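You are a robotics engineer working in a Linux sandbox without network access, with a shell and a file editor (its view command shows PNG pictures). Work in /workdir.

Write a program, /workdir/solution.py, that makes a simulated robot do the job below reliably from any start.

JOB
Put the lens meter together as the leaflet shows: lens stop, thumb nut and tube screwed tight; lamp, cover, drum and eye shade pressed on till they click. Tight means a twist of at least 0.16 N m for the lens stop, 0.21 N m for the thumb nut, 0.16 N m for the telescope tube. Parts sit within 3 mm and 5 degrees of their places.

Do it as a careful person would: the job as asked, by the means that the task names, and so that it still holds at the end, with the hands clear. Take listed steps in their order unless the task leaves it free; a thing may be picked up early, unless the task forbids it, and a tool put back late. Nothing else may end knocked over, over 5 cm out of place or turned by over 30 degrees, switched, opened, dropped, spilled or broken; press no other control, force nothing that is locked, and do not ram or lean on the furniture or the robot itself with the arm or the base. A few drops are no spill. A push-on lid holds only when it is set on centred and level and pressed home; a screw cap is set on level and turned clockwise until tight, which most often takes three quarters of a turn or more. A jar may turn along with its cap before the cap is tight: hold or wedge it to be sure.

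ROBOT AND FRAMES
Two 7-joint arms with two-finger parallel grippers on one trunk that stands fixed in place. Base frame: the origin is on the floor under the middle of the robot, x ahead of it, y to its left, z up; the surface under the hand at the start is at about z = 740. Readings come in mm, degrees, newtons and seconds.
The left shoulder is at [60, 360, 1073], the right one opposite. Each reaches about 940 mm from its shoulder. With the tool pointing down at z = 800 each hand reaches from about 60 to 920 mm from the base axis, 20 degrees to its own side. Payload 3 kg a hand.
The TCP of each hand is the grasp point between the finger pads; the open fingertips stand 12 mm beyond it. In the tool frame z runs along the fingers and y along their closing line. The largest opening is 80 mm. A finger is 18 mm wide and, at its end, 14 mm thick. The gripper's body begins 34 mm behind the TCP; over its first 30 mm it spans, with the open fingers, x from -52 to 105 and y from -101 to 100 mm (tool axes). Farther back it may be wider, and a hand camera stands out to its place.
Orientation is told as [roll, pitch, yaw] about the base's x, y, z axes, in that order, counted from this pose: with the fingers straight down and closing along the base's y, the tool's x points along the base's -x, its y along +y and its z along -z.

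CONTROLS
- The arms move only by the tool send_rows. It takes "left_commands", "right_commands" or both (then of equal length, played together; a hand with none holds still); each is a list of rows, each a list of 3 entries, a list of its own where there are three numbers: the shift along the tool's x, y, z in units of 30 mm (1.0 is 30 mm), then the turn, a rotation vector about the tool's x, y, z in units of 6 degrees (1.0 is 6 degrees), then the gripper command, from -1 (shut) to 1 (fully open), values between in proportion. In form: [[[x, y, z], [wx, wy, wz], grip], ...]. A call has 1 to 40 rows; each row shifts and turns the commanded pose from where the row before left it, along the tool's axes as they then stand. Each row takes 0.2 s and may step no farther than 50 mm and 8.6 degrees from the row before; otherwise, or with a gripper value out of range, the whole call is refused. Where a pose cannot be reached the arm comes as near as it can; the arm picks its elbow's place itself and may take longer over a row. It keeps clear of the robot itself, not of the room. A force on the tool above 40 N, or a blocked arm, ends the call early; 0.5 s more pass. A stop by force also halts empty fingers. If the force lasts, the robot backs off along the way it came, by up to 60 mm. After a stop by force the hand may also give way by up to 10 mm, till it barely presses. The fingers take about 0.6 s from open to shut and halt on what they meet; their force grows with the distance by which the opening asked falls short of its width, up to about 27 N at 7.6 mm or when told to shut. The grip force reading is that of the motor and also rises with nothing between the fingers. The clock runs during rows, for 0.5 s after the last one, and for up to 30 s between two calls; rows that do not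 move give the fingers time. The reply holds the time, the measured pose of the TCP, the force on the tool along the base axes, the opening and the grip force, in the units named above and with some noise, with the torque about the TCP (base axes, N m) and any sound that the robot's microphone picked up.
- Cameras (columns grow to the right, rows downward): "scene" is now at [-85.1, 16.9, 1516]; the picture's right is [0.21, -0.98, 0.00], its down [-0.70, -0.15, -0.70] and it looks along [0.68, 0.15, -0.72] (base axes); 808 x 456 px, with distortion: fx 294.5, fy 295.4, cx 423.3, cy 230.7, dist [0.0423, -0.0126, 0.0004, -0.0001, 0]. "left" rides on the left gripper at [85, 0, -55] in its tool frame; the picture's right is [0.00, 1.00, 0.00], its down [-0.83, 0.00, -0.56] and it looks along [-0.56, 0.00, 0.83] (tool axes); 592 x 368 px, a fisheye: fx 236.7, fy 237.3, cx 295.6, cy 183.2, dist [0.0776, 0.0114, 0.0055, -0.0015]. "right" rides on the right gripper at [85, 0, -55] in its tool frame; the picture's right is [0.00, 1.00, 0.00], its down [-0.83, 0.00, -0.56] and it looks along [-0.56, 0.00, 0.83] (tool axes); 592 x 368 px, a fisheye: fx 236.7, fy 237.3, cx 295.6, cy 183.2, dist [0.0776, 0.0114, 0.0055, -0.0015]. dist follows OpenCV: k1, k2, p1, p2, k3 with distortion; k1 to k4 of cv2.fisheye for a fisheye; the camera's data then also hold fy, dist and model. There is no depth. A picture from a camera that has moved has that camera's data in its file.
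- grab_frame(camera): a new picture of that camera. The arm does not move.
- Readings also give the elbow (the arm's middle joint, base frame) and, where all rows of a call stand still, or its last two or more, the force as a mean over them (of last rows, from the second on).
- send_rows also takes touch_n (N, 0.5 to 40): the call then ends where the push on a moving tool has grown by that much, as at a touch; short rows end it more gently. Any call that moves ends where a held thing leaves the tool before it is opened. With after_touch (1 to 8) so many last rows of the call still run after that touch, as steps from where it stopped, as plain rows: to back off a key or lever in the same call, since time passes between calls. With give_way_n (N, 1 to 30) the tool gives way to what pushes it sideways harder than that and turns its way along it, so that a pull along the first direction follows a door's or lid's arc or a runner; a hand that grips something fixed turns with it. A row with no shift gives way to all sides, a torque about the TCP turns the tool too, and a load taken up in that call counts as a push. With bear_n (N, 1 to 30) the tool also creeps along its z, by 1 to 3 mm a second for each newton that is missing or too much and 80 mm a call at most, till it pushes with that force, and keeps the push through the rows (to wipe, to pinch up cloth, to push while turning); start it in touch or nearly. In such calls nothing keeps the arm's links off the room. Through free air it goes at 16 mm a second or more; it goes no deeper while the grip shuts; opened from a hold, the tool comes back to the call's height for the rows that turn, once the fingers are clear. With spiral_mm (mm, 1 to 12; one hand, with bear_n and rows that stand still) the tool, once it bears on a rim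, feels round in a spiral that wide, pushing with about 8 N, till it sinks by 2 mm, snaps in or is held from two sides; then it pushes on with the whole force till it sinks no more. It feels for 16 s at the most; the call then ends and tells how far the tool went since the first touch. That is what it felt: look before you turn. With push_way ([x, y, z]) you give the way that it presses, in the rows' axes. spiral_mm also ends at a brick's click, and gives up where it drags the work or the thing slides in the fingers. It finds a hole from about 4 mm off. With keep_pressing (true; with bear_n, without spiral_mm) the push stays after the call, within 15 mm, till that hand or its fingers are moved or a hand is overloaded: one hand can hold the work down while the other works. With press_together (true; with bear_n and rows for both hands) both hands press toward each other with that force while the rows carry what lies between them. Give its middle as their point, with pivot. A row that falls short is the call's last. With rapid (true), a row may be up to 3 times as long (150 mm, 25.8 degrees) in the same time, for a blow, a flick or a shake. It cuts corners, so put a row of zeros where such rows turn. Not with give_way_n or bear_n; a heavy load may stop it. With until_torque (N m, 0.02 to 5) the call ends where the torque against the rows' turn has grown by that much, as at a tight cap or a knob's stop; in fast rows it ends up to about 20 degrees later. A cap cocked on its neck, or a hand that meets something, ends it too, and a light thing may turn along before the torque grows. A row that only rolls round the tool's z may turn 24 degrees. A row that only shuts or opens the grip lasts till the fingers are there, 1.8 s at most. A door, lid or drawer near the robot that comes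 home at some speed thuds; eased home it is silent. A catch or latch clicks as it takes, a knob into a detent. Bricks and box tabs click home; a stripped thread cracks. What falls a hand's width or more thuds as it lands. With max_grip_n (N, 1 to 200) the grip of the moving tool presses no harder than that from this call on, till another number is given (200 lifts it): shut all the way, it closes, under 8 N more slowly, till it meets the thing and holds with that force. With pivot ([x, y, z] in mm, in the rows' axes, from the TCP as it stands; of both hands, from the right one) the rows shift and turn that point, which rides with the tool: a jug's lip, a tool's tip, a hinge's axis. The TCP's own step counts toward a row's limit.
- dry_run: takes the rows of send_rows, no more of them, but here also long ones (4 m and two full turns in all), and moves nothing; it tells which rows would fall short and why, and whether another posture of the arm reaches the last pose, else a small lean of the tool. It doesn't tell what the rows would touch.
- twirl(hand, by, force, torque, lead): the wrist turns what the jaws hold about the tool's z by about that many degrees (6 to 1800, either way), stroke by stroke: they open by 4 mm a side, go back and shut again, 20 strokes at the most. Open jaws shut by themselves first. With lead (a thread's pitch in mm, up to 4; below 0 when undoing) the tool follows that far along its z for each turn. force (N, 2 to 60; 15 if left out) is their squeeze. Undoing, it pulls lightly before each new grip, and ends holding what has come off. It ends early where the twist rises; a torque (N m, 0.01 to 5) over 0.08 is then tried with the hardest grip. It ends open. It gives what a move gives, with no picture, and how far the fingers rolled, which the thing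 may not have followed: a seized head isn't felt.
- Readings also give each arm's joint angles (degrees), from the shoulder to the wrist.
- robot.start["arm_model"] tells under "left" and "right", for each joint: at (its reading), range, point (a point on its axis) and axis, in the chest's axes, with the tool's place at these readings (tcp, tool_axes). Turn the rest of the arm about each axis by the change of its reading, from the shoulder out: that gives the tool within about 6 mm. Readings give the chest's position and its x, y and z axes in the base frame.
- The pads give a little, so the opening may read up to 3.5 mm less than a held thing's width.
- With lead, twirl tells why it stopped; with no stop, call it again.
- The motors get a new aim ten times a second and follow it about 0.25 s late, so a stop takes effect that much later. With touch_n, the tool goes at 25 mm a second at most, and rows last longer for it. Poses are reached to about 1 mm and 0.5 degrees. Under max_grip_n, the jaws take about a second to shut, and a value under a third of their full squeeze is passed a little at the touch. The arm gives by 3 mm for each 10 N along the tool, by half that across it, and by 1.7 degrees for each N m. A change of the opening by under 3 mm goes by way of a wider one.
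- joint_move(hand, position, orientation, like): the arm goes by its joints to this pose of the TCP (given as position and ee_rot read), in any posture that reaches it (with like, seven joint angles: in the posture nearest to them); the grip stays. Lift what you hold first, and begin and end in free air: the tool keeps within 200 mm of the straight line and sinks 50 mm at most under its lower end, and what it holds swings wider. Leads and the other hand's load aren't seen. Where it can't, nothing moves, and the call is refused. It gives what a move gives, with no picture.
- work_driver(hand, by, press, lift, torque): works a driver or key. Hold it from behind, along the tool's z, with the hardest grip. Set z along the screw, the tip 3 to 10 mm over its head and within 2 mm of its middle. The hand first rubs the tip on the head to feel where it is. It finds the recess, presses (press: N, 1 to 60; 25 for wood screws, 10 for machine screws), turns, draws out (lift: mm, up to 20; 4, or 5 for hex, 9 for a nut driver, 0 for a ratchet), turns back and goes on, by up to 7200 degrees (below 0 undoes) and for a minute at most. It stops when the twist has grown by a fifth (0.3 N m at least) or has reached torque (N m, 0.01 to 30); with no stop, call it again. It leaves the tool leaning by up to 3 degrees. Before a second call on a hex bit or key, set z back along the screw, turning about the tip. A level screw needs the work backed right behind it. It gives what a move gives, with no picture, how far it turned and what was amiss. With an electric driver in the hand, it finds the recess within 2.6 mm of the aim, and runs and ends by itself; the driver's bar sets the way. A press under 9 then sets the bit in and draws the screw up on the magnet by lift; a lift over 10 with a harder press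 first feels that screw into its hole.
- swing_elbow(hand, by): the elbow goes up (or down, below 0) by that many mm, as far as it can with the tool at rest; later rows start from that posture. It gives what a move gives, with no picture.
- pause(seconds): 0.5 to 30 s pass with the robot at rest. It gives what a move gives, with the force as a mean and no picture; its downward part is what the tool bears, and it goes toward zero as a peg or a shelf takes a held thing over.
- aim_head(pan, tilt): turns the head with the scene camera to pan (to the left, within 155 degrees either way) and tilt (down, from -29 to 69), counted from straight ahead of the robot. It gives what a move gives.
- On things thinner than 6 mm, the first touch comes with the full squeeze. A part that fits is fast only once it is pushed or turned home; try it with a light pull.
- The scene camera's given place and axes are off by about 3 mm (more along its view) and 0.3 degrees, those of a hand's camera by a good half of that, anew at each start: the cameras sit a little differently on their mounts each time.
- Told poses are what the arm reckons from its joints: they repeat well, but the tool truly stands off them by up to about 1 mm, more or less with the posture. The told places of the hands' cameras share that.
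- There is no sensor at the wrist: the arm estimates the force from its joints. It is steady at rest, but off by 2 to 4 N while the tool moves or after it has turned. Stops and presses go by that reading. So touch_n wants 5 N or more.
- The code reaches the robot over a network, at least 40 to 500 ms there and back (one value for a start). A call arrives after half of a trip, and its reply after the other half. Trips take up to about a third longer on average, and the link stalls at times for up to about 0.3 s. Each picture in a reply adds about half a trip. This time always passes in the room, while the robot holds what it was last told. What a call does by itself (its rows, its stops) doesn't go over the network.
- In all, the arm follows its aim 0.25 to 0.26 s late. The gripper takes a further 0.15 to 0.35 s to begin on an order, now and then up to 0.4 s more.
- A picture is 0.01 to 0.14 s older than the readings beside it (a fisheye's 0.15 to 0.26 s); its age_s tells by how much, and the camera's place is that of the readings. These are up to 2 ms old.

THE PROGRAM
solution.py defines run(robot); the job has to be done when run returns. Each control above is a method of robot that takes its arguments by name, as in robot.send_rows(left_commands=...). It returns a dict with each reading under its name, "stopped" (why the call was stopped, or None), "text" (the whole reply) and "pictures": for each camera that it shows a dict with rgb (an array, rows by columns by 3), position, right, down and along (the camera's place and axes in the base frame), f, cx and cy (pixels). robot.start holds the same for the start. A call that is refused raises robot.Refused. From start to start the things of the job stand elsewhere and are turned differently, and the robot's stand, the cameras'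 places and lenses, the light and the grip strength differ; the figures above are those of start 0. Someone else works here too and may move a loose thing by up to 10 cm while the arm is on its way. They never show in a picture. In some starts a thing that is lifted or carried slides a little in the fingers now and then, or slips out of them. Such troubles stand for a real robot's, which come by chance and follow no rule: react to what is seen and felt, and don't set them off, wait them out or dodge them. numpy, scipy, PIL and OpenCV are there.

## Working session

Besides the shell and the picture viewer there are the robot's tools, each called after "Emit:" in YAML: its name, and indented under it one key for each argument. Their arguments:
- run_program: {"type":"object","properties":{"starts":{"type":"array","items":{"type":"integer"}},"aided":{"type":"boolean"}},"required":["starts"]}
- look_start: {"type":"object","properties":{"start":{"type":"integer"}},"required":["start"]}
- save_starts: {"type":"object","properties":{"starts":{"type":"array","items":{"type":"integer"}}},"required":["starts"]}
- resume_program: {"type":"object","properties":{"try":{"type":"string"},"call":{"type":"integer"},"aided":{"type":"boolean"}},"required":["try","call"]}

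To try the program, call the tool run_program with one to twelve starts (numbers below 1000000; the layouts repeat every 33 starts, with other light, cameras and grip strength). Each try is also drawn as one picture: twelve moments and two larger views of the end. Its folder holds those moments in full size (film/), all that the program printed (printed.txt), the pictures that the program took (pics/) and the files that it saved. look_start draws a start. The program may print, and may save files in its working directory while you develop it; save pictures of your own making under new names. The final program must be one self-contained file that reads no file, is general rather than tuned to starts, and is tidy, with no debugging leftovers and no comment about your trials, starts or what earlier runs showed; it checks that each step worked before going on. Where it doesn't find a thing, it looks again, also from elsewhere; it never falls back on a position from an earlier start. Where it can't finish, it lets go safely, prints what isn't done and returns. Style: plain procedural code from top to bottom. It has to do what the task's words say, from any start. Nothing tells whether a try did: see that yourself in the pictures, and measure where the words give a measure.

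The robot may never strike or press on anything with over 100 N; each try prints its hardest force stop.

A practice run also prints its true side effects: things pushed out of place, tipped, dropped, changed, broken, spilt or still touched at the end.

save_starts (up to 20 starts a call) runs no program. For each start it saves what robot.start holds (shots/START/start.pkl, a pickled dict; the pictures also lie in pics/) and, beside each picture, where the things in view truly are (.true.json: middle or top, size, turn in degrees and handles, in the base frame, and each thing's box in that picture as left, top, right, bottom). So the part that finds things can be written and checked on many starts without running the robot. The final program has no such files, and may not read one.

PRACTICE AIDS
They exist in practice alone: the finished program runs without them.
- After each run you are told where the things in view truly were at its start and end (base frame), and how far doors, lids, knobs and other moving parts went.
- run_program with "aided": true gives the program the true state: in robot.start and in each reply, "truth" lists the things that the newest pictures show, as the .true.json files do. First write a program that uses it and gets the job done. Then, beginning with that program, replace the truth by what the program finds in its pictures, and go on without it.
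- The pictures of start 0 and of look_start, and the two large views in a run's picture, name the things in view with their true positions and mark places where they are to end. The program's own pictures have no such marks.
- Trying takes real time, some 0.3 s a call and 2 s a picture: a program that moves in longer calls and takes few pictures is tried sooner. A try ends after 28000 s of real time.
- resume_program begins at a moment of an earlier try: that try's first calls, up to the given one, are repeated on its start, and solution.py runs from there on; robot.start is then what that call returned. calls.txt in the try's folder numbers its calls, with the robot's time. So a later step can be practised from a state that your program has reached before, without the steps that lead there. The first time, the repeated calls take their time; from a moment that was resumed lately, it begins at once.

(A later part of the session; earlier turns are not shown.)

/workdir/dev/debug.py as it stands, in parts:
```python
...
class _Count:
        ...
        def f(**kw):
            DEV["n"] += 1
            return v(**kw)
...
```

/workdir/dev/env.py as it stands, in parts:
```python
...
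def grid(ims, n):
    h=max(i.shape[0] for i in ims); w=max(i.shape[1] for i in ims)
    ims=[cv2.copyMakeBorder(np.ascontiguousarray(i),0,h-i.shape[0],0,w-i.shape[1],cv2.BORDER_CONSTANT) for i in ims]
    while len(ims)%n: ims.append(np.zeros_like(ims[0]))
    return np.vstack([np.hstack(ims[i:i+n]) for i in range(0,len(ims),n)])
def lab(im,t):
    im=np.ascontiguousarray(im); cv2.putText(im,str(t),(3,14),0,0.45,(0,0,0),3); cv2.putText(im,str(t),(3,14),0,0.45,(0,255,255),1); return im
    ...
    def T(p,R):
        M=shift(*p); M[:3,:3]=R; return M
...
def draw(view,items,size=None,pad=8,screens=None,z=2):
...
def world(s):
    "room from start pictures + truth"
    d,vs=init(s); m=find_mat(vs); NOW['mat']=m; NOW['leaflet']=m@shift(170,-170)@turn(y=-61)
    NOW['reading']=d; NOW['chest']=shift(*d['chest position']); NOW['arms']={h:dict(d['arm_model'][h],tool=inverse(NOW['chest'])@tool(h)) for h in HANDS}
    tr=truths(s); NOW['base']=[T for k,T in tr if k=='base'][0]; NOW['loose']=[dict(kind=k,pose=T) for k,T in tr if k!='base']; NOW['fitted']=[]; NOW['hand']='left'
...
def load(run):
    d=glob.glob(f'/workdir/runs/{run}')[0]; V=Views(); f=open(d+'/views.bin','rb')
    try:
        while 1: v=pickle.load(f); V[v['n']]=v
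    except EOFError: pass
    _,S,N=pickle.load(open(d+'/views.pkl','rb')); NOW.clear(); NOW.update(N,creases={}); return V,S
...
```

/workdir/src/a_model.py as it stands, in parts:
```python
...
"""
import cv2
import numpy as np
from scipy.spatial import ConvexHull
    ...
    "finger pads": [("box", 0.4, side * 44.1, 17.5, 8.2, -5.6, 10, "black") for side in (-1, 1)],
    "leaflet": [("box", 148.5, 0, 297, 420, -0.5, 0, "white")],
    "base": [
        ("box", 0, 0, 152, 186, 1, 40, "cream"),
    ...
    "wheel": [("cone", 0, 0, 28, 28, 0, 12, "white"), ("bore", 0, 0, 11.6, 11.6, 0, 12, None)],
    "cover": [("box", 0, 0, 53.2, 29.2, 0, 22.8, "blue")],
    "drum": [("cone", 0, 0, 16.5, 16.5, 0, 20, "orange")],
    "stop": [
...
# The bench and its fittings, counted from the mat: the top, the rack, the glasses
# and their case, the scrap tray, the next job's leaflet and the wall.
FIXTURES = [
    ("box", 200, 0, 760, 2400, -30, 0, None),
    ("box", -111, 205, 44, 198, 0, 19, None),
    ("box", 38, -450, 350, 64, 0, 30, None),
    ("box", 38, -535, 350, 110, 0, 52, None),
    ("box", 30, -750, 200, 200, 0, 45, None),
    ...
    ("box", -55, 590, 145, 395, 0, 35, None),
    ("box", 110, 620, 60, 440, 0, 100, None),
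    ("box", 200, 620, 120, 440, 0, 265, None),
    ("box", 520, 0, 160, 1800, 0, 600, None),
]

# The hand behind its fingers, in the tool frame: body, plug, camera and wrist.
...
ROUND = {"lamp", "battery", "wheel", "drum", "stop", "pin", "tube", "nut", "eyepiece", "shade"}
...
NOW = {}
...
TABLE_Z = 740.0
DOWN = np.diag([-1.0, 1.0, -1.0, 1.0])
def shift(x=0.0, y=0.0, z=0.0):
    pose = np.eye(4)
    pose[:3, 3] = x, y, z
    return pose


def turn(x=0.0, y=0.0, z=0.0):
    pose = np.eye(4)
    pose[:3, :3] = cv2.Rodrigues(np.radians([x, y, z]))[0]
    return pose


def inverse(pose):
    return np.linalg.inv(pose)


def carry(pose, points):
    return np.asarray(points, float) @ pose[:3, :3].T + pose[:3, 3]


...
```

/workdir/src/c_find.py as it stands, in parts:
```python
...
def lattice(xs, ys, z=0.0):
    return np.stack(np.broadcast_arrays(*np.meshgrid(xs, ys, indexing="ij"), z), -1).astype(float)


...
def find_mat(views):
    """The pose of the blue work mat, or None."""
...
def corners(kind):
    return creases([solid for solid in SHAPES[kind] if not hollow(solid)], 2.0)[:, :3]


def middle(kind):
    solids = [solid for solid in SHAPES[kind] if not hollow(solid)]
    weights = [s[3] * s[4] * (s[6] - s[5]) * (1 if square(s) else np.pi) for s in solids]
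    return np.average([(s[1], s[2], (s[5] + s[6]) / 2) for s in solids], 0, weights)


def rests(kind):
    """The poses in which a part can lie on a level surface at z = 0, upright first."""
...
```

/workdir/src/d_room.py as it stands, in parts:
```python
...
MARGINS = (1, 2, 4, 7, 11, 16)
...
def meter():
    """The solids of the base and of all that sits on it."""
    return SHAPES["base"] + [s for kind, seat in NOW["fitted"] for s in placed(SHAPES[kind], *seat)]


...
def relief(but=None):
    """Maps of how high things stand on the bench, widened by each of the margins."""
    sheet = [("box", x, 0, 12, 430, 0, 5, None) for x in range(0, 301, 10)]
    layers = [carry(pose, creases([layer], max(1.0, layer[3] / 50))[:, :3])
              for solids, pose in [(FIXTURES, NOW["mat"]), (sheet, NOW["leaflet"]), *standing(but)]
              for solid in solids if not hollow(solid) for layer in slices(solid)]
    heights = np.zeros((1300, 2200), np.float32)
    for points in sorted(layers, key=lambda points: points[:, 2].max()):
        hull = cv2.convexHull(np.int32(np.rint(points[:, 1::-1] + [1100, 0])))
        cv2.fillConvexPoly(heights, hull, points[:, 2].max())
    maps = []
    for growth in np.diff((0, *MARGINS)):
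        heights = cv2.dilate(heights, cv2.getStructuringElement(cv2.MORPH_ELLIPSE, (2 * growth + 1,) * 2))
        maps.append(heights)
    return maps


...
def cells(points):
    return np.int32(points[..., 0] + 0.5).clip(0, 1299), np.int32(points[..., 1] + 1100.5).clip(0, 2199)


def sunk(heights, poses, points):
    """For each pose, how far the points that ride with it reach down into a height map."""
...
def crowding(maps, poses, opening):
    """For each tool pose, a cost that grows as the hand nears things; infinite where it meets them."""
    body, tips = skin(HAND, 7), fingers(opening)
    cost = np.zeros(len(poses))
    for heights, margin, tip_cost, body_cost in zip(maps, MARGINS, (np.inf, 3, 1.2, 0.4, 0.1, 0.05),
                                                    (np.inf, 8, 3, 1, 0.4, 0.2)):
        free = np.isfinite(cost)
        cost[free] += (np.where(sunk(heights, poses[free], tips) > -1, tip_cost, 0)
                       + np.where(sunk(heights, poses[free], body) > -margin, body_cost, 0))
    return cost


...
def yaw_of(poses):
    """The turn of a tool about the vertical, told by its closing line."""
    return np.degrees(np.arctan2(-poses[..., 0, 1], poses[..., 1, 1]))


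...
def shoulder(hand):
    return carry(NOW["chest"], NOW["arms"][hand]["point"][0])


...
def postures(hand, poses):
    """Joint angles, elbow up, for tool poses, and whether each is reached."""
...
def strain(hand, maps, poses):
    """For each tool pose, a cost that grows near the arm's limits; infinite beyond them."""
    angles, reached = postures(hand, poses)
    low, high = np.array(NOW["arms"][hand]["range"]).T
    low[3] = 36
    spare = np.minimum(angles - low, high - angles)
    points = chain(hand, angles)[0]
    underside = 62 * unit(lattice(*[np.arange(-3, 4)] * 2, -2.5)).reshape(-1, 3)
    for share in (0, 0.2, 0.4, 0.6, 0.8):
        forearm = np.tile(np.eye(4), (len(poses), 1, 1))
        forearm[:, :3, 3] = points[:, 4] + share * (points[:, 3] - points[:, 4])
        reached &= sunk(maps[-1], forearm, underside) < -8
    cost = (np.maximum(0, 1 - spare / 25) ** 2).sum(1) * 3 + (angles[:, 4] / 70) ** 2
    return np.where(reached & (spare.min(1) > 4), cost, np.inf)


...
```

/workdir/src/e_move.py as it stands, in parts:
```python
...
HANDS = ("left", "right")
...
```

View /workdir/tmp/a.png

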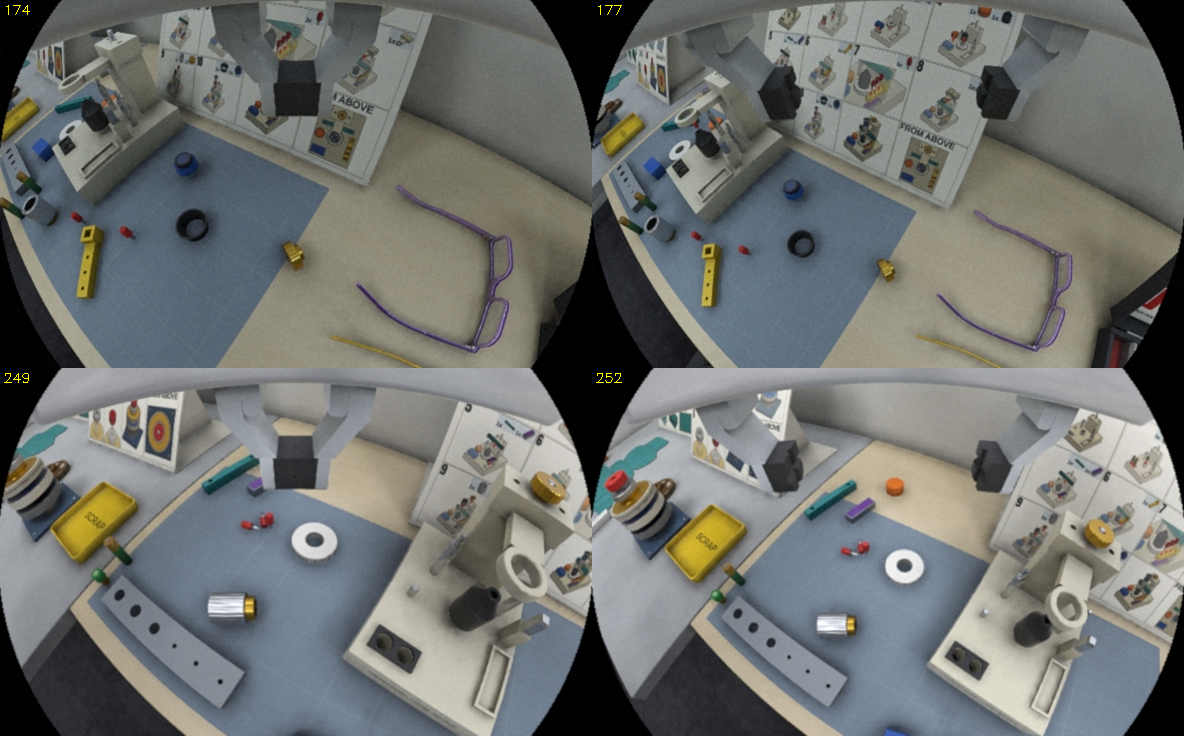

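```bash
cd /workdir && cp -r src tmp/src_013
python - <<'E'
import re
p='src/a_model.py'; s=open(p).read()
s=s.replace('''    "leaflet": [("box", 148.5, 0, 297, 420, -0.5, 0, "white")],\n''','')
s=s.replace('''and their case, the scrap tray, the next job's leaflet and the wall.''','''and their case, the scrap tray, the next job's leaflet, the wall and, as a flight
# of steps, the leaning leaflet.''')
s=s.replace('''    ("box", 520, 0, 160, 1800, 0, 600, None),
''','''    ("box", 520, 0, 160, 1800, 0, 600, None),
    *[("box", 224 + 0.52 * top, -172, 100, 430, 0, top, None) for top in range(10, 271, 10)],
''')
s=s.replace('''"drum": [("cone", 0, 0, 16.5, 16.5, 0, 20, "orange")],''','''"drum": [("cone", 0, 0, 16.5, 16.5, 0, 20, "orange"), ("bore", 0, 0, 4.4, 4.4, 0, 12, None)],''')
s=s.replace('''"cover": [("box", 0, 0, 53.2, 29.2, 0, 22.8, "blue")],''','''"cover": [("box", 0, 0, 53.2, 29.2, 0, 22.8, "blue"), ("slot", 0, 0, 48, 24, 0, 20, None)],''')
open(p,'w').write(s)
p='src/d_room.py'; s=open(p).read()
s=s.replace('''    sheet = [("box", x, 0, 12, 430, 0, 5, None) for x in range(0, 301, 10)]\n''','').replace(''' (sheet, NOW["leaflet"]),''','')
open(p,'w').write(s)
E
cat > src/f_plan.py <<'E'
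# ---------------------------------------------------------------- the leaflet's steps

# The part, its seat in the base's frame, and the height at which it first meets the meter.
STEPS = [
    ("lamp", (0, -7, 52), 65),
    ("battery", (-54, -69, 9), 43),
    ("battery", (-32, -69, 9), 43),
    ("wheel", (0, -7, 40), 77),
    ("cover", (-43, -69, 40), 59),
    ("drum", (-54, -11, 40), 51),
    ("stop", (0, -7, 53), 77),
    ("table", (0, 30, 88), 102),
    ("pad", (58, -42, 40), 45),
    ("arm", (58, 5, 72), 97),
    ("pin", (58, -23, 72), 84),
    ("pin", (58, -42, 71.5), 84),
    ("pin", (58, -61, 71), 84),
    ("bridge", (0, 71, 124.5), 167),
    ("nut", (0, 71, 150.5), 167),
    ("tube", (0, -7, 125), 134),
    ("eyepiece", (0, -7, 157), 170),
    ("shade", (0, -7, 183), 189),
]
PRESSED = {"lamp", "cover", "drum", "shade"}

# The twist in N m that makes a thread tight, its length in turns, and its lead.
TWISTS = {"stop": 0.16, "nut": 0.21, "tube": 0.16}
TURNS = {"stop": 3, "nut": 4, "tube": 3}
LEAD = 2.0

# How far over its seat a part is let go: the wheel sinks by itself, a thread is yet to be turned.
LET_GO = {"wheel": 8, **{kind: turns * LEAD for kind, turns in TURNS.items()}}

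# Where a part is held: x, y, least and greatest height, the closing line and the width there.
GRIPS = {
    "lamp": [(0, 0, 15, 24, "y", 16)],
    "battery": [(0, 0, 36, 48, "y", 14)],
    "wheel": [(0, 0, 3, 12, "y", 56)],
    "cover": [(x, 0, 7, 23, "y", 29) for x in (0, -18, 18)] + [(0, 0, 7, 23, "x", 53)],
    "drum": [(0, 0, 7, 20, "y", 33)],
    "stop": [(0, 0, 16, 29, "y", 33)],
    "table": [(x, 0, 3, 18, "y", 14) for x in (0, -25, 25, -45, 45, -48, 48)]
    + [(x, 0, 0, 18, "z", 18) for x in (0, -45, 45)],
    "pad": [(0, y, 6.6, 14, "x", 18) for y in (0, -10, 10, -21, 21)] + [(0, 0, 6.6, 14, "y", 56)],
    "arm": [(0, 0, 2.5, 20, "x", 20), (0, -30, 2.5, 12, "x", 16), (0, -64, 2.5, 12, "x", 16),
            (0, 0, 13.2, 20, "y", 20), (0, -30, 0, 12, "z", 12), (0, -64, 0, 12, "z", 12)],
    "pin": [(0, 0, 13.5, 25.6, "y", 10)],
    "bridge": [(0, 0, 12, 26, "y", 42), (0, -5, 10, 26, "x", 72), (0, -38, 2, 10, "x", 32),
               (0, -78, 2, 10, "x", 40)],
    "tube": [(0, 0, 24, 45, "y", 32)],
    "nut": [(0, 0, 3, 15, "y", 29.5)],
    "eyepiece": [(0, 0, 15.5, 26, "y", 29.6)],
    "shade": [(0, 0, 2.5, 15, "y", 38)],
}
CLOSING = {"x": turn(z=90), "y": np.eye(4), "z": turn(x=90)}

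# The hand leans about its closing line by these angles from any side of a part.
LEANS = (0, 8, 16, 24, 32, 41, 49, 58, 66, 74, 82)

# ---------------------------------------------------------------- choosing grips


def spins(count):
    return np.array([turn(z=360 * i / count) for i in range(count)])


def upright(pose):
    return pose[2, 2] > 0.9


def like_poses(kind, pose):
    """The poses in which a part looks as it does in this one, with the same side up."""
    if abs(pose[2, 2]) < 0.9 or kind in ("arm", "bridge"):
        return pose[None]
    return pose @ spins(36 if kind in ROUND else 2)


def grip_cost(kind, grip, hold):
    """A cost that grows as the pads cover less of a hold; infinite if the hand meets the part elsewhere."""
    x, y, low, high, _, width = hold
    across, along, deep = carry(inverse(grip), corners(kind)).T
    if np.any((deep < -31) | ((abs(across) < 10) & (abs(along) > width / 2 + 1) & (deep < 12.5))):
        return np.inf
    across, _, deep = carry(inverse(grip), np.linspace((x, y, low), (x, y, high), 40)).T
    covered = np.mean((abs(across) < 9) & (abs(deep - 2.5) < 9.5)) * (high - low)
    lever = np.linalg.norm(middle(kind)[:2] - [x, y])
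    return np.inf if covered < 4 else max(0, 9 - covered) / 2 + lever / 20 + max(0, width - 56) / 8


def grips(kind, *poses):
    """Tool poses in a part's frame that hold it from above in all the poses; their widths and costs."""
    found = []
    for hold in GRIPS[kind]:
        x, y, low, high, closing, width = hold
        for flip in (0, 180):
            for lean in np.add.outer((0, 90, 180, 270), LEANS).ravel():
                grip = shift(x, y, (low + high) / 2) @ CLOSING[closing] @ turn(z=flip) @ turn(y=lean) @ DOWN
                axes = np.array([(pose @ grip)[2, :3] for pose in poses])
                if abs(axes[:, 1]).max() > 0.15 or axes[:, 2].max() > -0.1:
                    continue
                for pose in poses:
                    up = pose[2, :3]
                    floor = low if upright(pose) else (corners(kind) @ up).min() + 1.3
                    tips = carry(grip, [(-9, 0, 12), (9, 0, 12)]) @ up
                    grip = shift(*up * max(0, floor - tips.min())) @ grip
                tilt = np.degrees(np.arccos(np.minimum(1, -axes[:, 2]))).mean()
                found.append((grip, width, grip_cost(kind, grip, hold) + tilt / 13))
    return [np.array(column) for column in zip(*[entry for entry in found if entry[2] < np.inf])]


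def holds(maps, poses, choices, slack):
    """What each grip costs each hand at each pose of a part, with the fingers open by the slack."""
    tools = poses.reshape(-1, 4, 4) @ choices[0][:, None]
    costs = np.zeros((len(HANDS), *tools.shape[:2]))
    for width in set(choices[1]):
        some = np.broadcast_to((choices[1] == width)[:, None], tools.shape[:2])
        costs[:, some] = crowding(maps, tools[some], min(80, width + slack))
    free = np.isfinite(costs[0])
    if free.any():
        costs[:, free] += [strain(hand, maps, tools[free]) for hand in HANDS]
    return costs.reshape(*costs.shape[:2], *poses.shape[:2])


def best_move(kind, maps, sources, targets, onward):
    """The cheapest way to take a part from its sources to a target, and what that costs from each source.

    Both are rows of like poses; onward is the cost that remains from each target, or None at the seat.
    """
    choices = grips(kind, sources[0, 0], targets[0, 0])
    if not choices:
        return {"costs": np.full(len(sources), np.inf), "least": 0}
    puts = holds(maps, targets, choices, 6) + choices[2][:, None, None]
    if onward is not None:
        puts += onward[:, None]
    elif kind in TWISTS and upright(sources[0, 0]):
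        puts = np.max([np.roll(puts, i, -1) for i in range(-3, 4)], 0)
    costs = holds(maps, sources, choices, 8) + puts.min((2, 3), keepdims=True)
    costs[int(NOW["hand"] == "left")] += 0.3
    hand, grip, *source = np.unravel_index(costs.argmin(), costs.shape)
    return {"costs": costs.min((0, 1, 3)), "least": puts.min(), "hand": HANDS[hand], "seats": onward is None,
            "grip": choices[0][grip], "width": choices[1][grip], "from": sources[tuple(source)],
            "to": targets.reshape(-1, 4, 4)[puts[hand, grip].argmin()]}


def free_spots(kind, maps, xs, count):
    """The roomiest places for a part on the lines of the mat with these x."""
    spots = carry(NOW["mat"], lattice(xs, np.arange(-330, 331, 15))).reshape(-1, 3)
    room, tall = [cv2.distanceTransform(np.uint8(maps[0] <= TABLE_Z + height), cv2.DIST_L2, 3)[cells(spots)]
                  for height in (1, 60)]
    room -= np.linalg.norm(corners(kind) - middle(kind), axis=1).max()
    merit = np.minimum(room, 60) / 20 + np.minimum(tall, 150) / 40 - np.where(room < 8, np.inf, 0)
    for hand in HANDS:
        reach = np.linalg.norm(spots - shoulder(hand), axis=1)
        merit -= np.clip(reach - 720, 0, 150) / 100 + np.maximum(520 - reach, 0) / 50
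    found = []
    while len(found) < count and np.isfinite(merit.max()):
        found.append(spots[merit.argmax()])
        merit[np.linalg.norm(spots - found[-1], axis=1) < 130] = -np.inf
    return found


def stations(kind, pose, maps):
    """Where a part may be set down on its way, upright first: for each rest, rows of like poses."""
    standing_up, *lying = rests(kind)
    spots, wanted = free_spots(kind, maps, np.arange(-110, 130, 15), 3), [standing_up]
    if not upright(pose):
        spots = spots[:2] + free_spots(kind, maps, [-136], 2)
        if not grips(kind, pose, standing_up):
            wanted += [rest for rest in lying if grips(kind, rest, standing_up) and grips(kind, rest, pose)]
        wanted.append(max(lying, key=lambda rest: rest[2, :3] @ pose[2, :3]))
    for rest in wanted if spots else []:
        rest = shift(*-carry(rest, middle(kind))[:2]) @ rest
        yaws = spins(36)[:36 // len(like_poses(kind, rest)):2]
        yield np.array([like_poses(kind, shift(*spot) @ yaw @ rest) for spot in spots for yaw in yaws])


def plan(part, seat):
    """The best move of a part: to its seat, or to a rest from where it gets there. None if there is none."""
    kind, maps = part["kind"], relief(but=part)
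    here = like_poses(kind, part["pose"])[None]
    goals = [(like_poses(kind, NOW["base"] @ shift(*seat) @ shift(z=LET_GO.get(kind, 0)))[None], None)]
    best = best_move(kind, maps, here, *goals[0])
    if not best["costs"][0] < min(best["least"] + 5, 25):
        for there in stations(kind, part["pose"], maps):
            goals.append((there, 3 + np.min([best_move(kind, maps, there, *goal)["costs"] for goal in goals], 0)))
            best = min(best, best_move(kind, maps, here, *goals[-1]), key=lambda move: move["costs"][0])
    return best if best["costs"][0] < np.inf else None
E
python - <<'E'
p='/workdir/src/d_room.py'; s=open(p).read()
s=s.replace("+ (angles[:, 4] / 70) ** 2\n","+ (angles[:, 4] / 70) ** 2 + abs(angles[:, 6]) / 300\n")
s=s.replace('''        free = np.isfinite(cost)
        cost[free] += (np.where(sunk(heights, poses[free], tips) > -1, tip_cost, 0)
                       + np.where(sunk(heights, poses[free], body) > -margin, body_cost, 0))
    return cost''','''        near_tips, near_body = [some[sunk(heights, poses[some], points) > -clear]
                                for some, points, clear in ((near_tips, tips, 1), (near_body, body, margin))]
        cost[near_tips] += tip_cost
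        cost[near_body] += body_cost
    return cost''')
s=s.replace('''    for heights, margin, tip_cost, body_cost in zip(maps, MARGINS, (np.inf, 3, 1.2, 0.4, 0.1, 0.05),
                                                    (np.inf, 8, 3, 1, 0.4, 0.2)):
''','''    near_tips = near_body = np.arange(len(poses))
    for heights, margin, tip_cost, body_cost in zip(maps[::-1], MARGINS[::-1], (0.05, 0.1, 0.4, 1.2, 3, np.inf),
                                                    (0.2, 0.4, 1, 3, 8, np.inf)):
''')
open(p,'w').write(s)
p='/workdir/dev/env.py'; s=open(p).read()
s=s.replace("m=find_mat(vs); NOW['mat']=m; NOW['leaflet']=m@shift(170,-170)@turn(y=-61)","NOW['mat']=pickle.load(open('/workdir/tmp/rooms.pkl','rb'))[s][0]")
open(p,'w').write(s)
E
cat > dev/t8.py <<'E'
from env import *
def pitch(T): return np.degrees(np.arctan2(-T[2,0],-T[2,2]))
for s in map(int,sys.argv[1:]):
    world(s); t=time.time(); o=[]
    for kind,seat,entry in STEPS:
        c=[p for p in NOW['loose'] if p['kind']==kind] or [dict(kind=kind,pose=shift(*free_spots(kind,relief(),[0],1)[0]))]
        p=plan(c[0],seat)
        if p is None: o.append(kind+':NONE')
        elif not p['seats'] or p['costs'][0]>9: o.append(f"{kind[:3]}:{p['hand'][0]}{pitch(p['grip']):.0f}"+('' if p['seats'] else 'VIA')+f"({p['costs'][0]:.0f},{p['least']:.0f})")
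        NOW['loose']=[q for q in NOW['loose'] if q is not c[0]]; NOW['fitted'].append((kind,seat))
    print(s,NOW['base'][:2,3].round(),round(yaw_of(NOW['base'])+90),' '.join(o),round(time.time()-t),'s',flush=True)
E
cd dev; export OMP_NUM_THREADS=1 OPENBLAS_NUM_THREADS=1; (python t8.py $(seq 0 2 32) > ../tmp/p0.txt 2>&1 &  python t8.py $(seq 1 2 32) > ../tmp/p1.txt 2>&1; wait); sort -n ../tmp/p0.txt ../tmp/p1.txt
```

```text
0 [733. 152.] 4 pad:r-0VIA(7,7) pin:NONE 27 s
1 [666. -42.] 97 whe:l-0VIA(7,7) pin:NONE 20 s
2 [684.  52.] 6 arm:l-16VIA(7,4) pin:NONE 20 s
3 [689. -16.] -4 pad:l8VIA(8,7) pin:NONE 24 s
4 [ 664. -110.] 0 pin:NONE 16 s
5 [635. -73.] 7 arm:r-0VIA(8,4) pin:NONE 20 s
6 [ 616. -343.] 181 pad:r24VIA(12,7) arm:r8VIA(9,4) pin:NONE 32 s
7 [603.  62.] -1 pad:r-0VIA(8,7) pin:NONE 30 s
8 [659.  -4.] 2 pad:NONE pin:NONE 25 s
9 [788. -18.] 3 drum:NONE pad:l-0VIA(9,7) pin:NONE 28 s
10 [714.  90.] 0 pin:NONE 17 s
11 [511. 233.] 1 dru:r-16VIA(21,6) arm:r-0VIA(6,4) pin:NONE 25 s
12 [684.  32.] -6 arm:l-0VIA(6,4) pin:NONE 18 s
13 [654.  55.] -2 tab:l-16(9,5) pin:NONE 14 s
14 [ 630. -166.] 1 pad:NONE pin:NONE 23 s
15 [ 640. -113.] -1 pin:NONE 15 s
16 [675. -24.] 6 pin:NONE 15 s
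17 [650.   8.] -3 pad:l16VIA(10,7) pin:NONE 20 s
18 [678. -22.] 3 arm:r16VIA(10,4) pin:NONE 14 s
19 [664. -10.] 0 tab:l-0VIA(11,10) pin:NONE 18 s
20 [664.  40.] 0 arm:r-0VIA(7,4) pin:NONE 19 s
21 [ 640. -147.] 0 battery:NONE dru:l-49VIA(15,6) table:NONE pin:NONE 24 s
22 [ 527. -356.] 186 arm:r-0VIA(8,4) pin:NONE 15 s
23 [604.  34.] -2 pin:NONE 15 s
24 [664. -60.] 0 pin:NONE pin:NONE 17 s
25 [714. -10.] 0 arm:l-0VIA(6,4) pin:NONE 21 s
26 [646. -63.] 1 tab:l-16(9,6) pin:NONE 15 s
27 [ 614. -160.] 0 pin:NONE 20 s
28 [628. -11.] -8 tab:l-24(15,5) pin:NONE 28 s
29 [632. -63.] -1 table:NONE arm:r-0VIA(6,4) pin:NONE 37 s
30 [614.  40.] 0 table:NONE pin:NONE 33 s
31 [608. -67.] -2 pad:l-0VIA(8,7) pin:NONE 33 s
32 [614.  12.] 0 pin:NONE 22 s
```

```bash
cd /workdir && sed -i 's/("pin", (58, -42, 71.5), 84)/("pin", (58, -42, 72), 84)/; s/("pin", (58, -61, 71), 84)/("pin", (58, -61, 72), 84)/' src/f_plan.py && cat > dev/t11.py <<'E'
from env import *
ims=[]
for a in sys.argv[1:]:
    s,kind=a.split(':'); world(int(s)); init_loose=list(NOW['loose'])
    for k,seat,e in STEPS:
        c=[p for p in NOW['loose'] if p['kind']==k]
        if k==kind and (len(c)==1 or plan(c[0],seat) is None): break
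        if c: NOW['loose']=[q for q in NOW['loose'] if q is not c[0]]
        NOW['fitted'].append((k,seat))
    h=relief()[0]; p=c[0]['pose']; i,j=cells(carry(p,middle(kind)))
    im=cv2.applyColorMap(np.uint8(np.clip((h-740)*2,0,255)),cv2.COLORMAP_JET)
    for q in carry(p,corners(kind)): im[cells(q)]=255
    fit0,l0=NOW['fitted'],NOW['loose']; NOW['fitted']=[]; NOW['loose']=init_loose; e=plan(c[0],seat)
    NOW['fitted']=fit0; NOW['loose']=[c[0]]; f=plan(c[0],seat)
    print(a,'in base frame',(inverse(NOW['base'])@p)[:2,3].round(),'mat',(inverse(NOW['mat'])@p)[:2,3].round(),'early',e and e['costs'],'alone',f and f['costs'])
    ims.append(lab(im[i-150:i+150,j-150:j+150][::-1,::-1],a))
cv2.imwrite('/workdir/tmp/a.png',grid(ims,4))
E
cd dev; python t11.py 8:pad 14:pad 9:drum 21:battery 21:table 24:pin 29:table 30:table
```

```text
8:pad in base frame [-79. 163.] mat [192.  91.] early None alone None
14:pad in base frame [-362.   97.] mat [140. 360.] early None alone None
9:drum in base frame [-130.  104.] mat [157. 129.] early None alone None
21:battery in base frame [-76. 221.] mat [282.  90.] early None alone None
21:table in base frame [-227.  194.] mat [254. 241.] early None alone None
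24:pin in base frame [-79. 116.] mat [151.  80.] early None alone None
29:table in base frame [-125.  169.] mat [224. 118.] early None alone None
30:table in base frame [-88. 168.] mat [202.  90.] early None alone None
```

View /workdir/tmp/a.png

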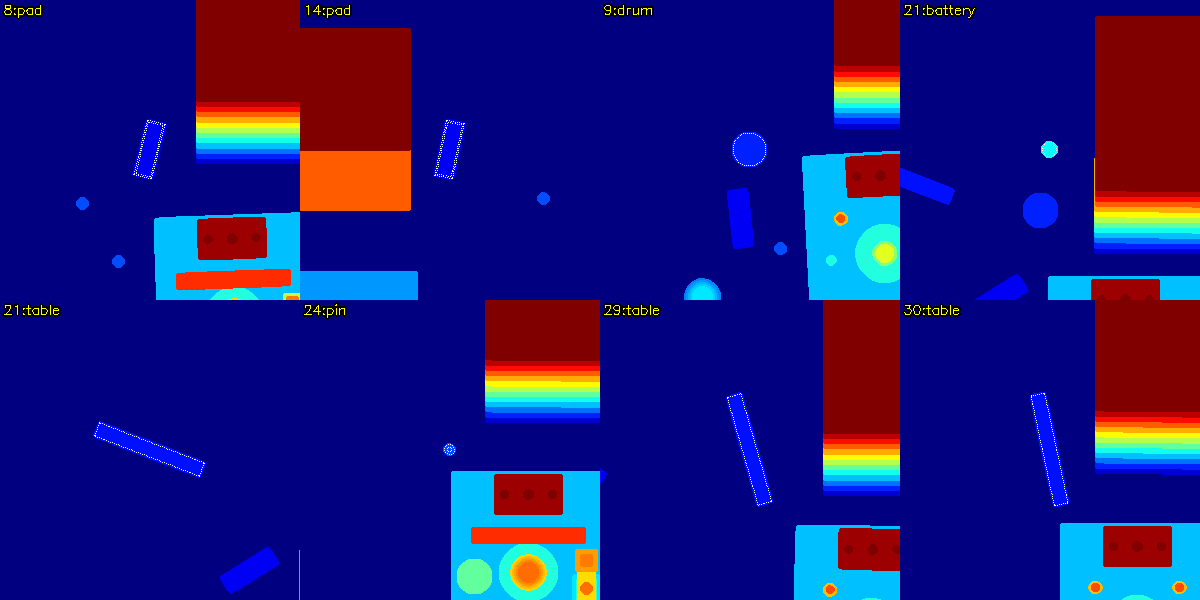

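```bash
cd /workdir/dev && cat > t12.py <<'E'
from env import *
def pitch(T): return np.degrees(np.arctan2(-T[...,2,0],-T[...,2,2]))
for a in sys.argv[1:]:
    s,kind=a.split(':'); world(int(s))
    for k,seat,e in STEPS:
        c=[p for p in NOW['loose'] if p['kind']==k]
        if k==kind and (len(c)==1 or plan(c[0],seat) is None): break
        if c: NOW['loose']=[q for q in NOW['loose'] if q is not c[0]]
        NOW['fitted'].append((k,seat))
    p=c[0]['pose']; maps=relief(but=c[0]); ch=grips(kind,p)
    for tag,P,sl in (('pick',p,8),('put',NOW['base']@shift(*seat),6)):
        T=(like_poses(kind,P)@ch[0][:,None]).reshape(-1,4,4); cr=crowding(maps,T,ch[1][0]+sl); ok=np.isfinite(cr)
        print(a,tag,P[:2,3].round(),len(T),ok.sum(),[(int(yaw_of(t)),int(pitch(t)),round(x)) for t,x in sorted(zip(T[ok],cr[ok]),key=lambda e:e[1])[:5]])
        if ok.any() and tag=='pick':
            for h in HANDS:
                q,r=postures(h,T[ok]); print('   ',h,r.sum(),np.isfinite(strain(h,maps,T[ok])).sum(),q[r][:3].round().tolist())
print(NOW['arms']['left']['range'])
E
python t12.py 8:pad 14:pad 9:drum 21:battery 21:table 24:pin 29:table 30:table
```

```text
8:pad pick [819.  81.] 440 20 [(75, -24, 0), (75, -32, 0), (-104, 23, 0), (75, -24, 0), (75, -32, 0)]
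    left 2 0 [[20.0, 82.0, -0.0, 31.0, -0.0, 68.0, 6.0], [20.0, 82.0, -0.0, 31.0, -0.0, 68.0, 6.0]]
    right 0 0 []
8:pad put [619. -63.] 440 134 [(2, 32, 0), (2, 23, 0), (2, 15, 0), (-178, -24, 0), (-178, -32, 0)]
14:pad pick [721. 198.] 440 0 []
14:pad put [ 589. -225.] 440 124 [(1, 32, 0), (1, 23, 0), (1, 15, 0), (-179, -24, 0), (-179, -32, 0)]
9:drum pick [885. 117.] 1512 192 [(110, -24, 0), (50, -32, 0), (110, -32, 0), (50, -41, 0), (110, -41, 0)]
    left 6 0 [[15.0, 81.0, 1.0, 40.0, 8.0, 36.0, -200.0], [14.0, 84.0, 2.0, 33.0, 12.0, 42.0, -33.0], [15.0, 81.0, 1.0, 40.0, 8.0, 36.0, -20.0]]
    right 0 0 []
9:drum put [774.  35.] 1512 74 [(123, -32, 1), (-46, 32, 1), (-36, 32, 1), (122, -32, 1), (-47, 32, 1)]
21:battery pick [861. -71.] 1512 60 [(74, -58, 0), (-106, 32, 0), (-96, 32, 0), (74, -58, 0), (-106, 32, 0)]
    left 0 0 []
    right 0 0 []
21:battery put [571. -93.] 1512 584 [(-60, 0, 0), (-50, 0, 0), (-40, 0, 0), (-30, 0, 0), (-20, 0, 0)]
21:table pick [834.  80.] 340 188 [(69, 0, 0), (-111, 0, 0), (69, -8, 0), (-111, -8, 0), (69, -16, 0)]
    left 0 0 []
    right 0 0 []
21:table put [ 670. -147.] 340 22 [(-90, 15, 2), (90, -16, 2), (90, -16, 2), (-90, 15, 2), (-90, 8, 3)]
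24:pin pick [780.  19.] 1512 10 [(-173, 8, 1), (-173, 8, 1), (-173, 15, 2), (-173, 15, 2), (176, 15, 2)]
    left 2 0 [[25.0, 77.0, -0.0, 38.0, -0.0, 65.0, -138.0], [25.0, 77.0, -0.0, 38.0, -0.0, 65.0, -138.0]]
    right 0 0 []
24:pin put [ 622. -118.] 1512 206 [(0, 0, 0), (0, -8, 0), (0, -16, 0), (0, 0, 0), (0, -8, 0)]
29:table pick [803.  59.] 340 0 []
29:table put [662. -64.] 340 18 [(-91, 15, 2), (89, -15, 2), (89, -15, 2), (-91, 15, 2), (-91, 8, 3)]
30:table pick [782. 128.] 340 0 []
30:table put [644.  40.] 340 22 [(-90, 15, 2), (90, -16, 2), (90, -16, 2), (-90, 15, 2), (-90, 8, 3)]
[[-164.0, 164.0], [-99.0, 99.0], [-164.0, 164.0], [6.0, 174.0], [-164.0, 164.0], [-33.0, 179.0], [-209.0, 119.0]]
```

```bash
cd /workdir/dev; cat > /tmp/q.py <<'E'
import sys; sys.path.insert(0,'/workdir/dev')
from env import *
ims=[]
V,S=load('015_start28')
for n in (sorted(V)[0],sorted(V)[1],252,sorted(V)[4]):
    ims.append(draw(V[n],[([f],NOW['mat']) for f in FIXTURES[1:9]],z=1.4))
cv2.imwrite('/workdir/tmp/a.png',grid(ims,2))
E
python /tmp/q.py
```

```text
(no output)
```

View /workdir/tmp/a.png

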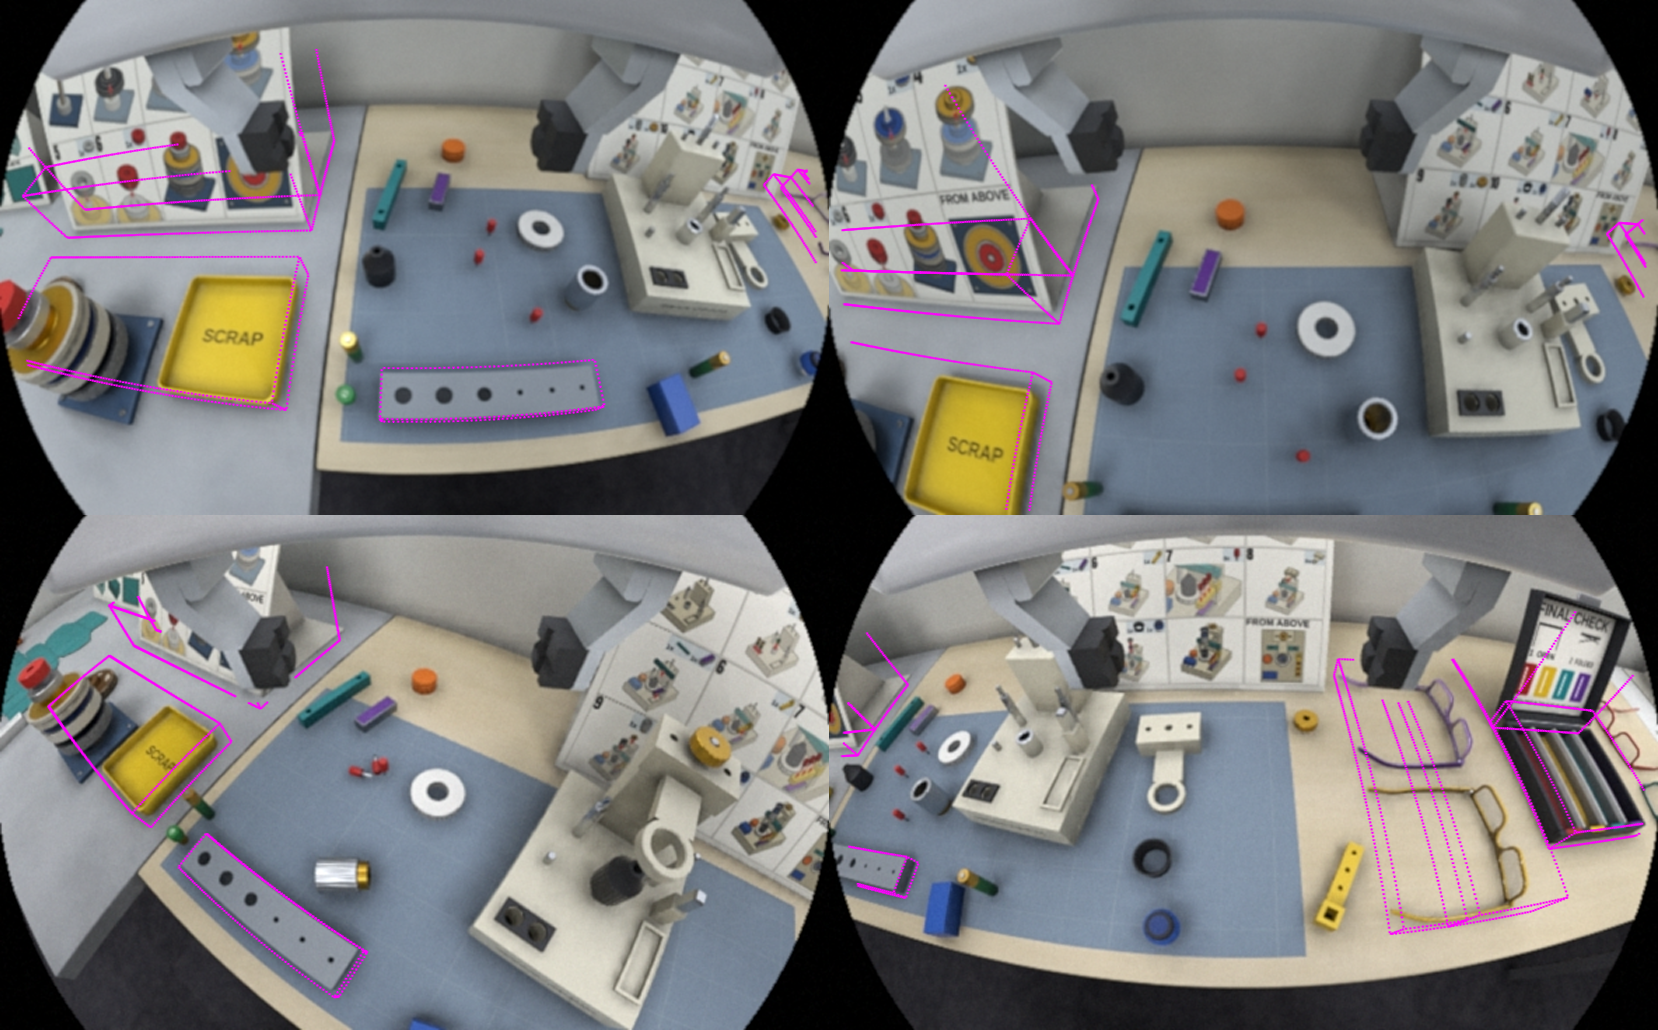

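```bash
cd /workdir && python - <<'E'
p='src/a_model.py'; s=open(p).read()
s=s.replace('''    ("box", 110, 620, 60, 440, 0, 100, None),
    ("box", 200, 620, 120, 440, 0, 265, None),
''','''    ("box", -70, 640, 150, 190, 0, 150, None),
''')
s=s.replace('''    *[("box", 224 + 0.52 * top, -172, 100, 430, 0, top, None) for top in range(10, 271, 10)],
''','''    *[("box", x + 0.52 * top, y, 100, 424, 0, top, None)
      for x, y in ((224, -172), (128, 612)) for top in range(10, 271, 10)],
''')
s=s.replace('''and their case, the scrap tray, the next job's leaflet, the wall and, as a flight
# of steps, the leaning leaflet.''','''and their case, the scrap tray, the neighbour's work, the wall and, as flights of
# steps, the two leaning leaflets.''')
open(p,'w').write(s)
p='src/d_room.py'; s=open(p).read()
s=s.replace("low[3] = 36","low[3] = 31")
open(p,'w').write(s)
p='src/f_plan.py'; s=open(p).read()
s=s.replace('''[(0, y, 6.6, 14, "x", 18) for y in (0, -10, 10, -21, 21)] + [(0, 0, 6.6, 14, "y", 56)],''','''[(0, y, 6.6, 14, "x", 18) for y in (0, -10, 10)] + [(0, y, 2, 14, "x", 18) for y in (0, -21, 21)]
    + [(0, 0, low, 14, "y", 56) for low in (2, 6.6)],''')
a=s.index("def grips(kind"); b=s.index("def free_spots")
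s=s[:a]+'''def grips(kind, source, target, slants=((0, 0),)):
    """The ways to hold a part from above in two poses, as a table of columns.

    "grip" is the tool's pose in the part's frame. "onset" is the same before the fingers shut; it
    differs by a slant, a roll and a swivel, that the part gives in to as it is squeezed.
    """
    found, leans = [], np.add.outer((0, 90, 180, 270), LEANS).ravel()
    for hold, flip, lean in itertools.product(GRIPS[kind], (0, 180), leans):
        x, y, low, high, closing, width = hold
        centre = shift(x, y, (low + high) / 2)
        facing = CLOSING[closing] @ turn(z=flip) @ turn(y=lean) @ DOWN
        axes = np.array([(pose @ facing)[2, :3] for pose in (source, target)])
        if abs(axes[:, 1]).max() > 0.15 or axes[:, 2].max() > -0.1:
            continue
        tilt = np.degrees(np.arccos(np.minimum(1, -axes[:, 2]))).mean()
        for roll, swivel in slants:
            grip = centre @ facing
            for pose, dip in ((source, (width / 2 + 18) * np.radians(abs(roll))), (target, 0)):
                up = pose[2, :3]
                floor = max((corners(kind) @ up).min() + 1.3 + dip, low if upright(pose) else -np.inf)
                grip = shift(*up * max(0, floor - (carry(grip, [(-9, 0, 12), (9, 0, 12)]) @ up).min())) @ grip
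            up = source[2, :3]
            onset = centre @ turn(*up * swivel) @ turn(*np.cross(up, facing[:3, 1]) * roll) @ inverse(centre) @ grip
            cost = grip_cost(kind, grip, hold) + tilt / 13 + np.hypot(roll, swivel) / 4
            if cost < np.inf:
                found.append((grip, onset, width, cost))
    return dict(zip(("grip", "onset", "width", "cost"), map(np.array, zip(*found))))


def holds(maps, poses, tools, openings):
    """What it costs each hand to have each of the tool poses, given in a part's frame, at each pose of the part."""
    tools = poses.reshape(-1, 4, 4) @ tools[:, None]
    costs = np.zeros((len(HANDS), *tools.shape[:2]))
    for opening in set(openings):
        some = np.broadcast_to((openings == opening)[:, None], tools.shape[:2])
        costs[:, some] = crowding(maps, tools[some], opening)
    free = np.isfinite(costs[0])
    if free.any():
        costs[:, free] += [strain(hand, maps, tools[free]) for hand in HANDS]
    return costs.reshape(*costs.shape[:2], *poses.shape[:2])


def cheapest(choices, costs, count):
    costs = costs.min((0, 2, 3)) + choices["cost"]
    kept = costs.argsort()[:np.clip(np.isfinite(costs).sum(), 1, count)]
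    return {name: column[kept] for name, column in choices.items()}


def best_move(kind, maps, sources, targets, onward, slants=((0, 0),)):
    """The cheapest way to take a part from a source to a target, and what it costs from each source.

    Both are rows of like poses; onward is the cost that remains from each target, or None at the seat.
    """
    choices = grips(kind, sources[0, 0], targets[0, 0], slants)
    if not choices:
        return {"costs": np.full(len(sources), np.inf), "least": 0}
    if len(sources) == 1 < len(targets):
        choices = cheapest(choices, holds(maps, sources, choices["onset"], choices["width"] + 8), 16)
    if len(targets) == 1 < len(sources):
        choices = cheapest(choices, holds(maps, targets, choices["grip"], choices["width"] + 6), 16)
    puts = holds(maps, targets, choices["grip"], choices["width"] + 6) + choices["cost"][:, None, None]
    if onward is not None:
        puts += onward[:, None]
    costs = holds(maps, sources, choices["onset"], choices["width"] + 8) + puts.min((2, 3), keepdims=True)
    costs[int(NOW["hand"] == "left")] += 0.3
    hand, grip, *source = np.unravel_index(costs.argmin(), costs.shape)
    return {"costs": costs.min((0, 1, 3)), "least": puts.min(), "hand": HANDS[hand], "seats": onward is None,
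            "from": sources[tuple(source)], "to": targets.reshape(-1, 4, 4)[puts[hand, grip].argmin()],
            **{name: column[grip] for name, column in choices.items()}}


'''+s[b:]
s=s.replace('''    return best if best["costs"][0] < np.inf else None''','''    if best["costs"][0] > 20:
        best = min([best] + [best_move(kind, maps, here, *goal, SLANTS) for goal in (goals[0], goals[-1])], key=cost_of)
    return best if best["costs"][0] < np.inf else None''').replace('key=lambda move: move["costs"][0]','key=cost_of').replace('best["costs"][0]','cost_of(best)')
s=s.replace('''def plan(part''','''def cost_of(move):
    return move["costs"][0]


def plan(part''')
s=s.replace('''74, 82)
''','''74, 82)
SLANTS = list(itertools.product((-20, -13, -6, 0, 6, 13, 20), (-20, 0, 20)))
''')
open(p,'w').write(s)
p='src/a_model.py'; s=open(p).read(); s=s.replace('import cv2\n','import itertools\n\nimport cv2\n'); open(p,'w').write(s)
E
sed -i "s/+f\"({p\['costs'\]/+('' if np.allclose(p['grip'],p['onset']) else str(turn_of(p['onset']@inverse(p['grip'])).round()))+f\"({p['costs']/" dev/t8.py
cd dev; export OMP_NUM_THREADS=1 OPENBLAS_NUM_THREADS=1; (python t8.py 8 9 14 24 11 > ../tmp/p0.txt 2>&1 &  python t8.py 21 29 30 28 25 > ../tmp/p1.txt 2>&1; wait); sort -n ../tmp/p0.txt ../tmp/p1.txt
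```

```text
8 [659.  -4.] 2  24 s
9 [788. -18.] 3 dru:l24(9,3) pad:l-0VIA(7,6) 16 s
11 [511. 233.] 1 arm:r-0VIA(6,6) 43 s
14 [ 630. -166.] 1 pad:l24VIA[-6. -0.  0.](18,11) 24 s
21 [ 640. -147.] 0 battery:NONE dru:l-41(12,3) 53 s
24 [664. -60.] 0  15 s
25 [714. -10.] 0 arm:l-0VIA(6,6) pin:NONE 42 s
28 [628. -11.] -8 tab:l-24(15,5) 13 s
29 [632. -63.] -1 tab:l-0[20.  3. 20.](12,6) arm:r-0VIA(6,6) pin:r-8[-13.   0.  -0.](10,0) 52 s
30 [614.  40.] 0 tab:l-0[-20.   0.   0.](11,6) 22 s
```

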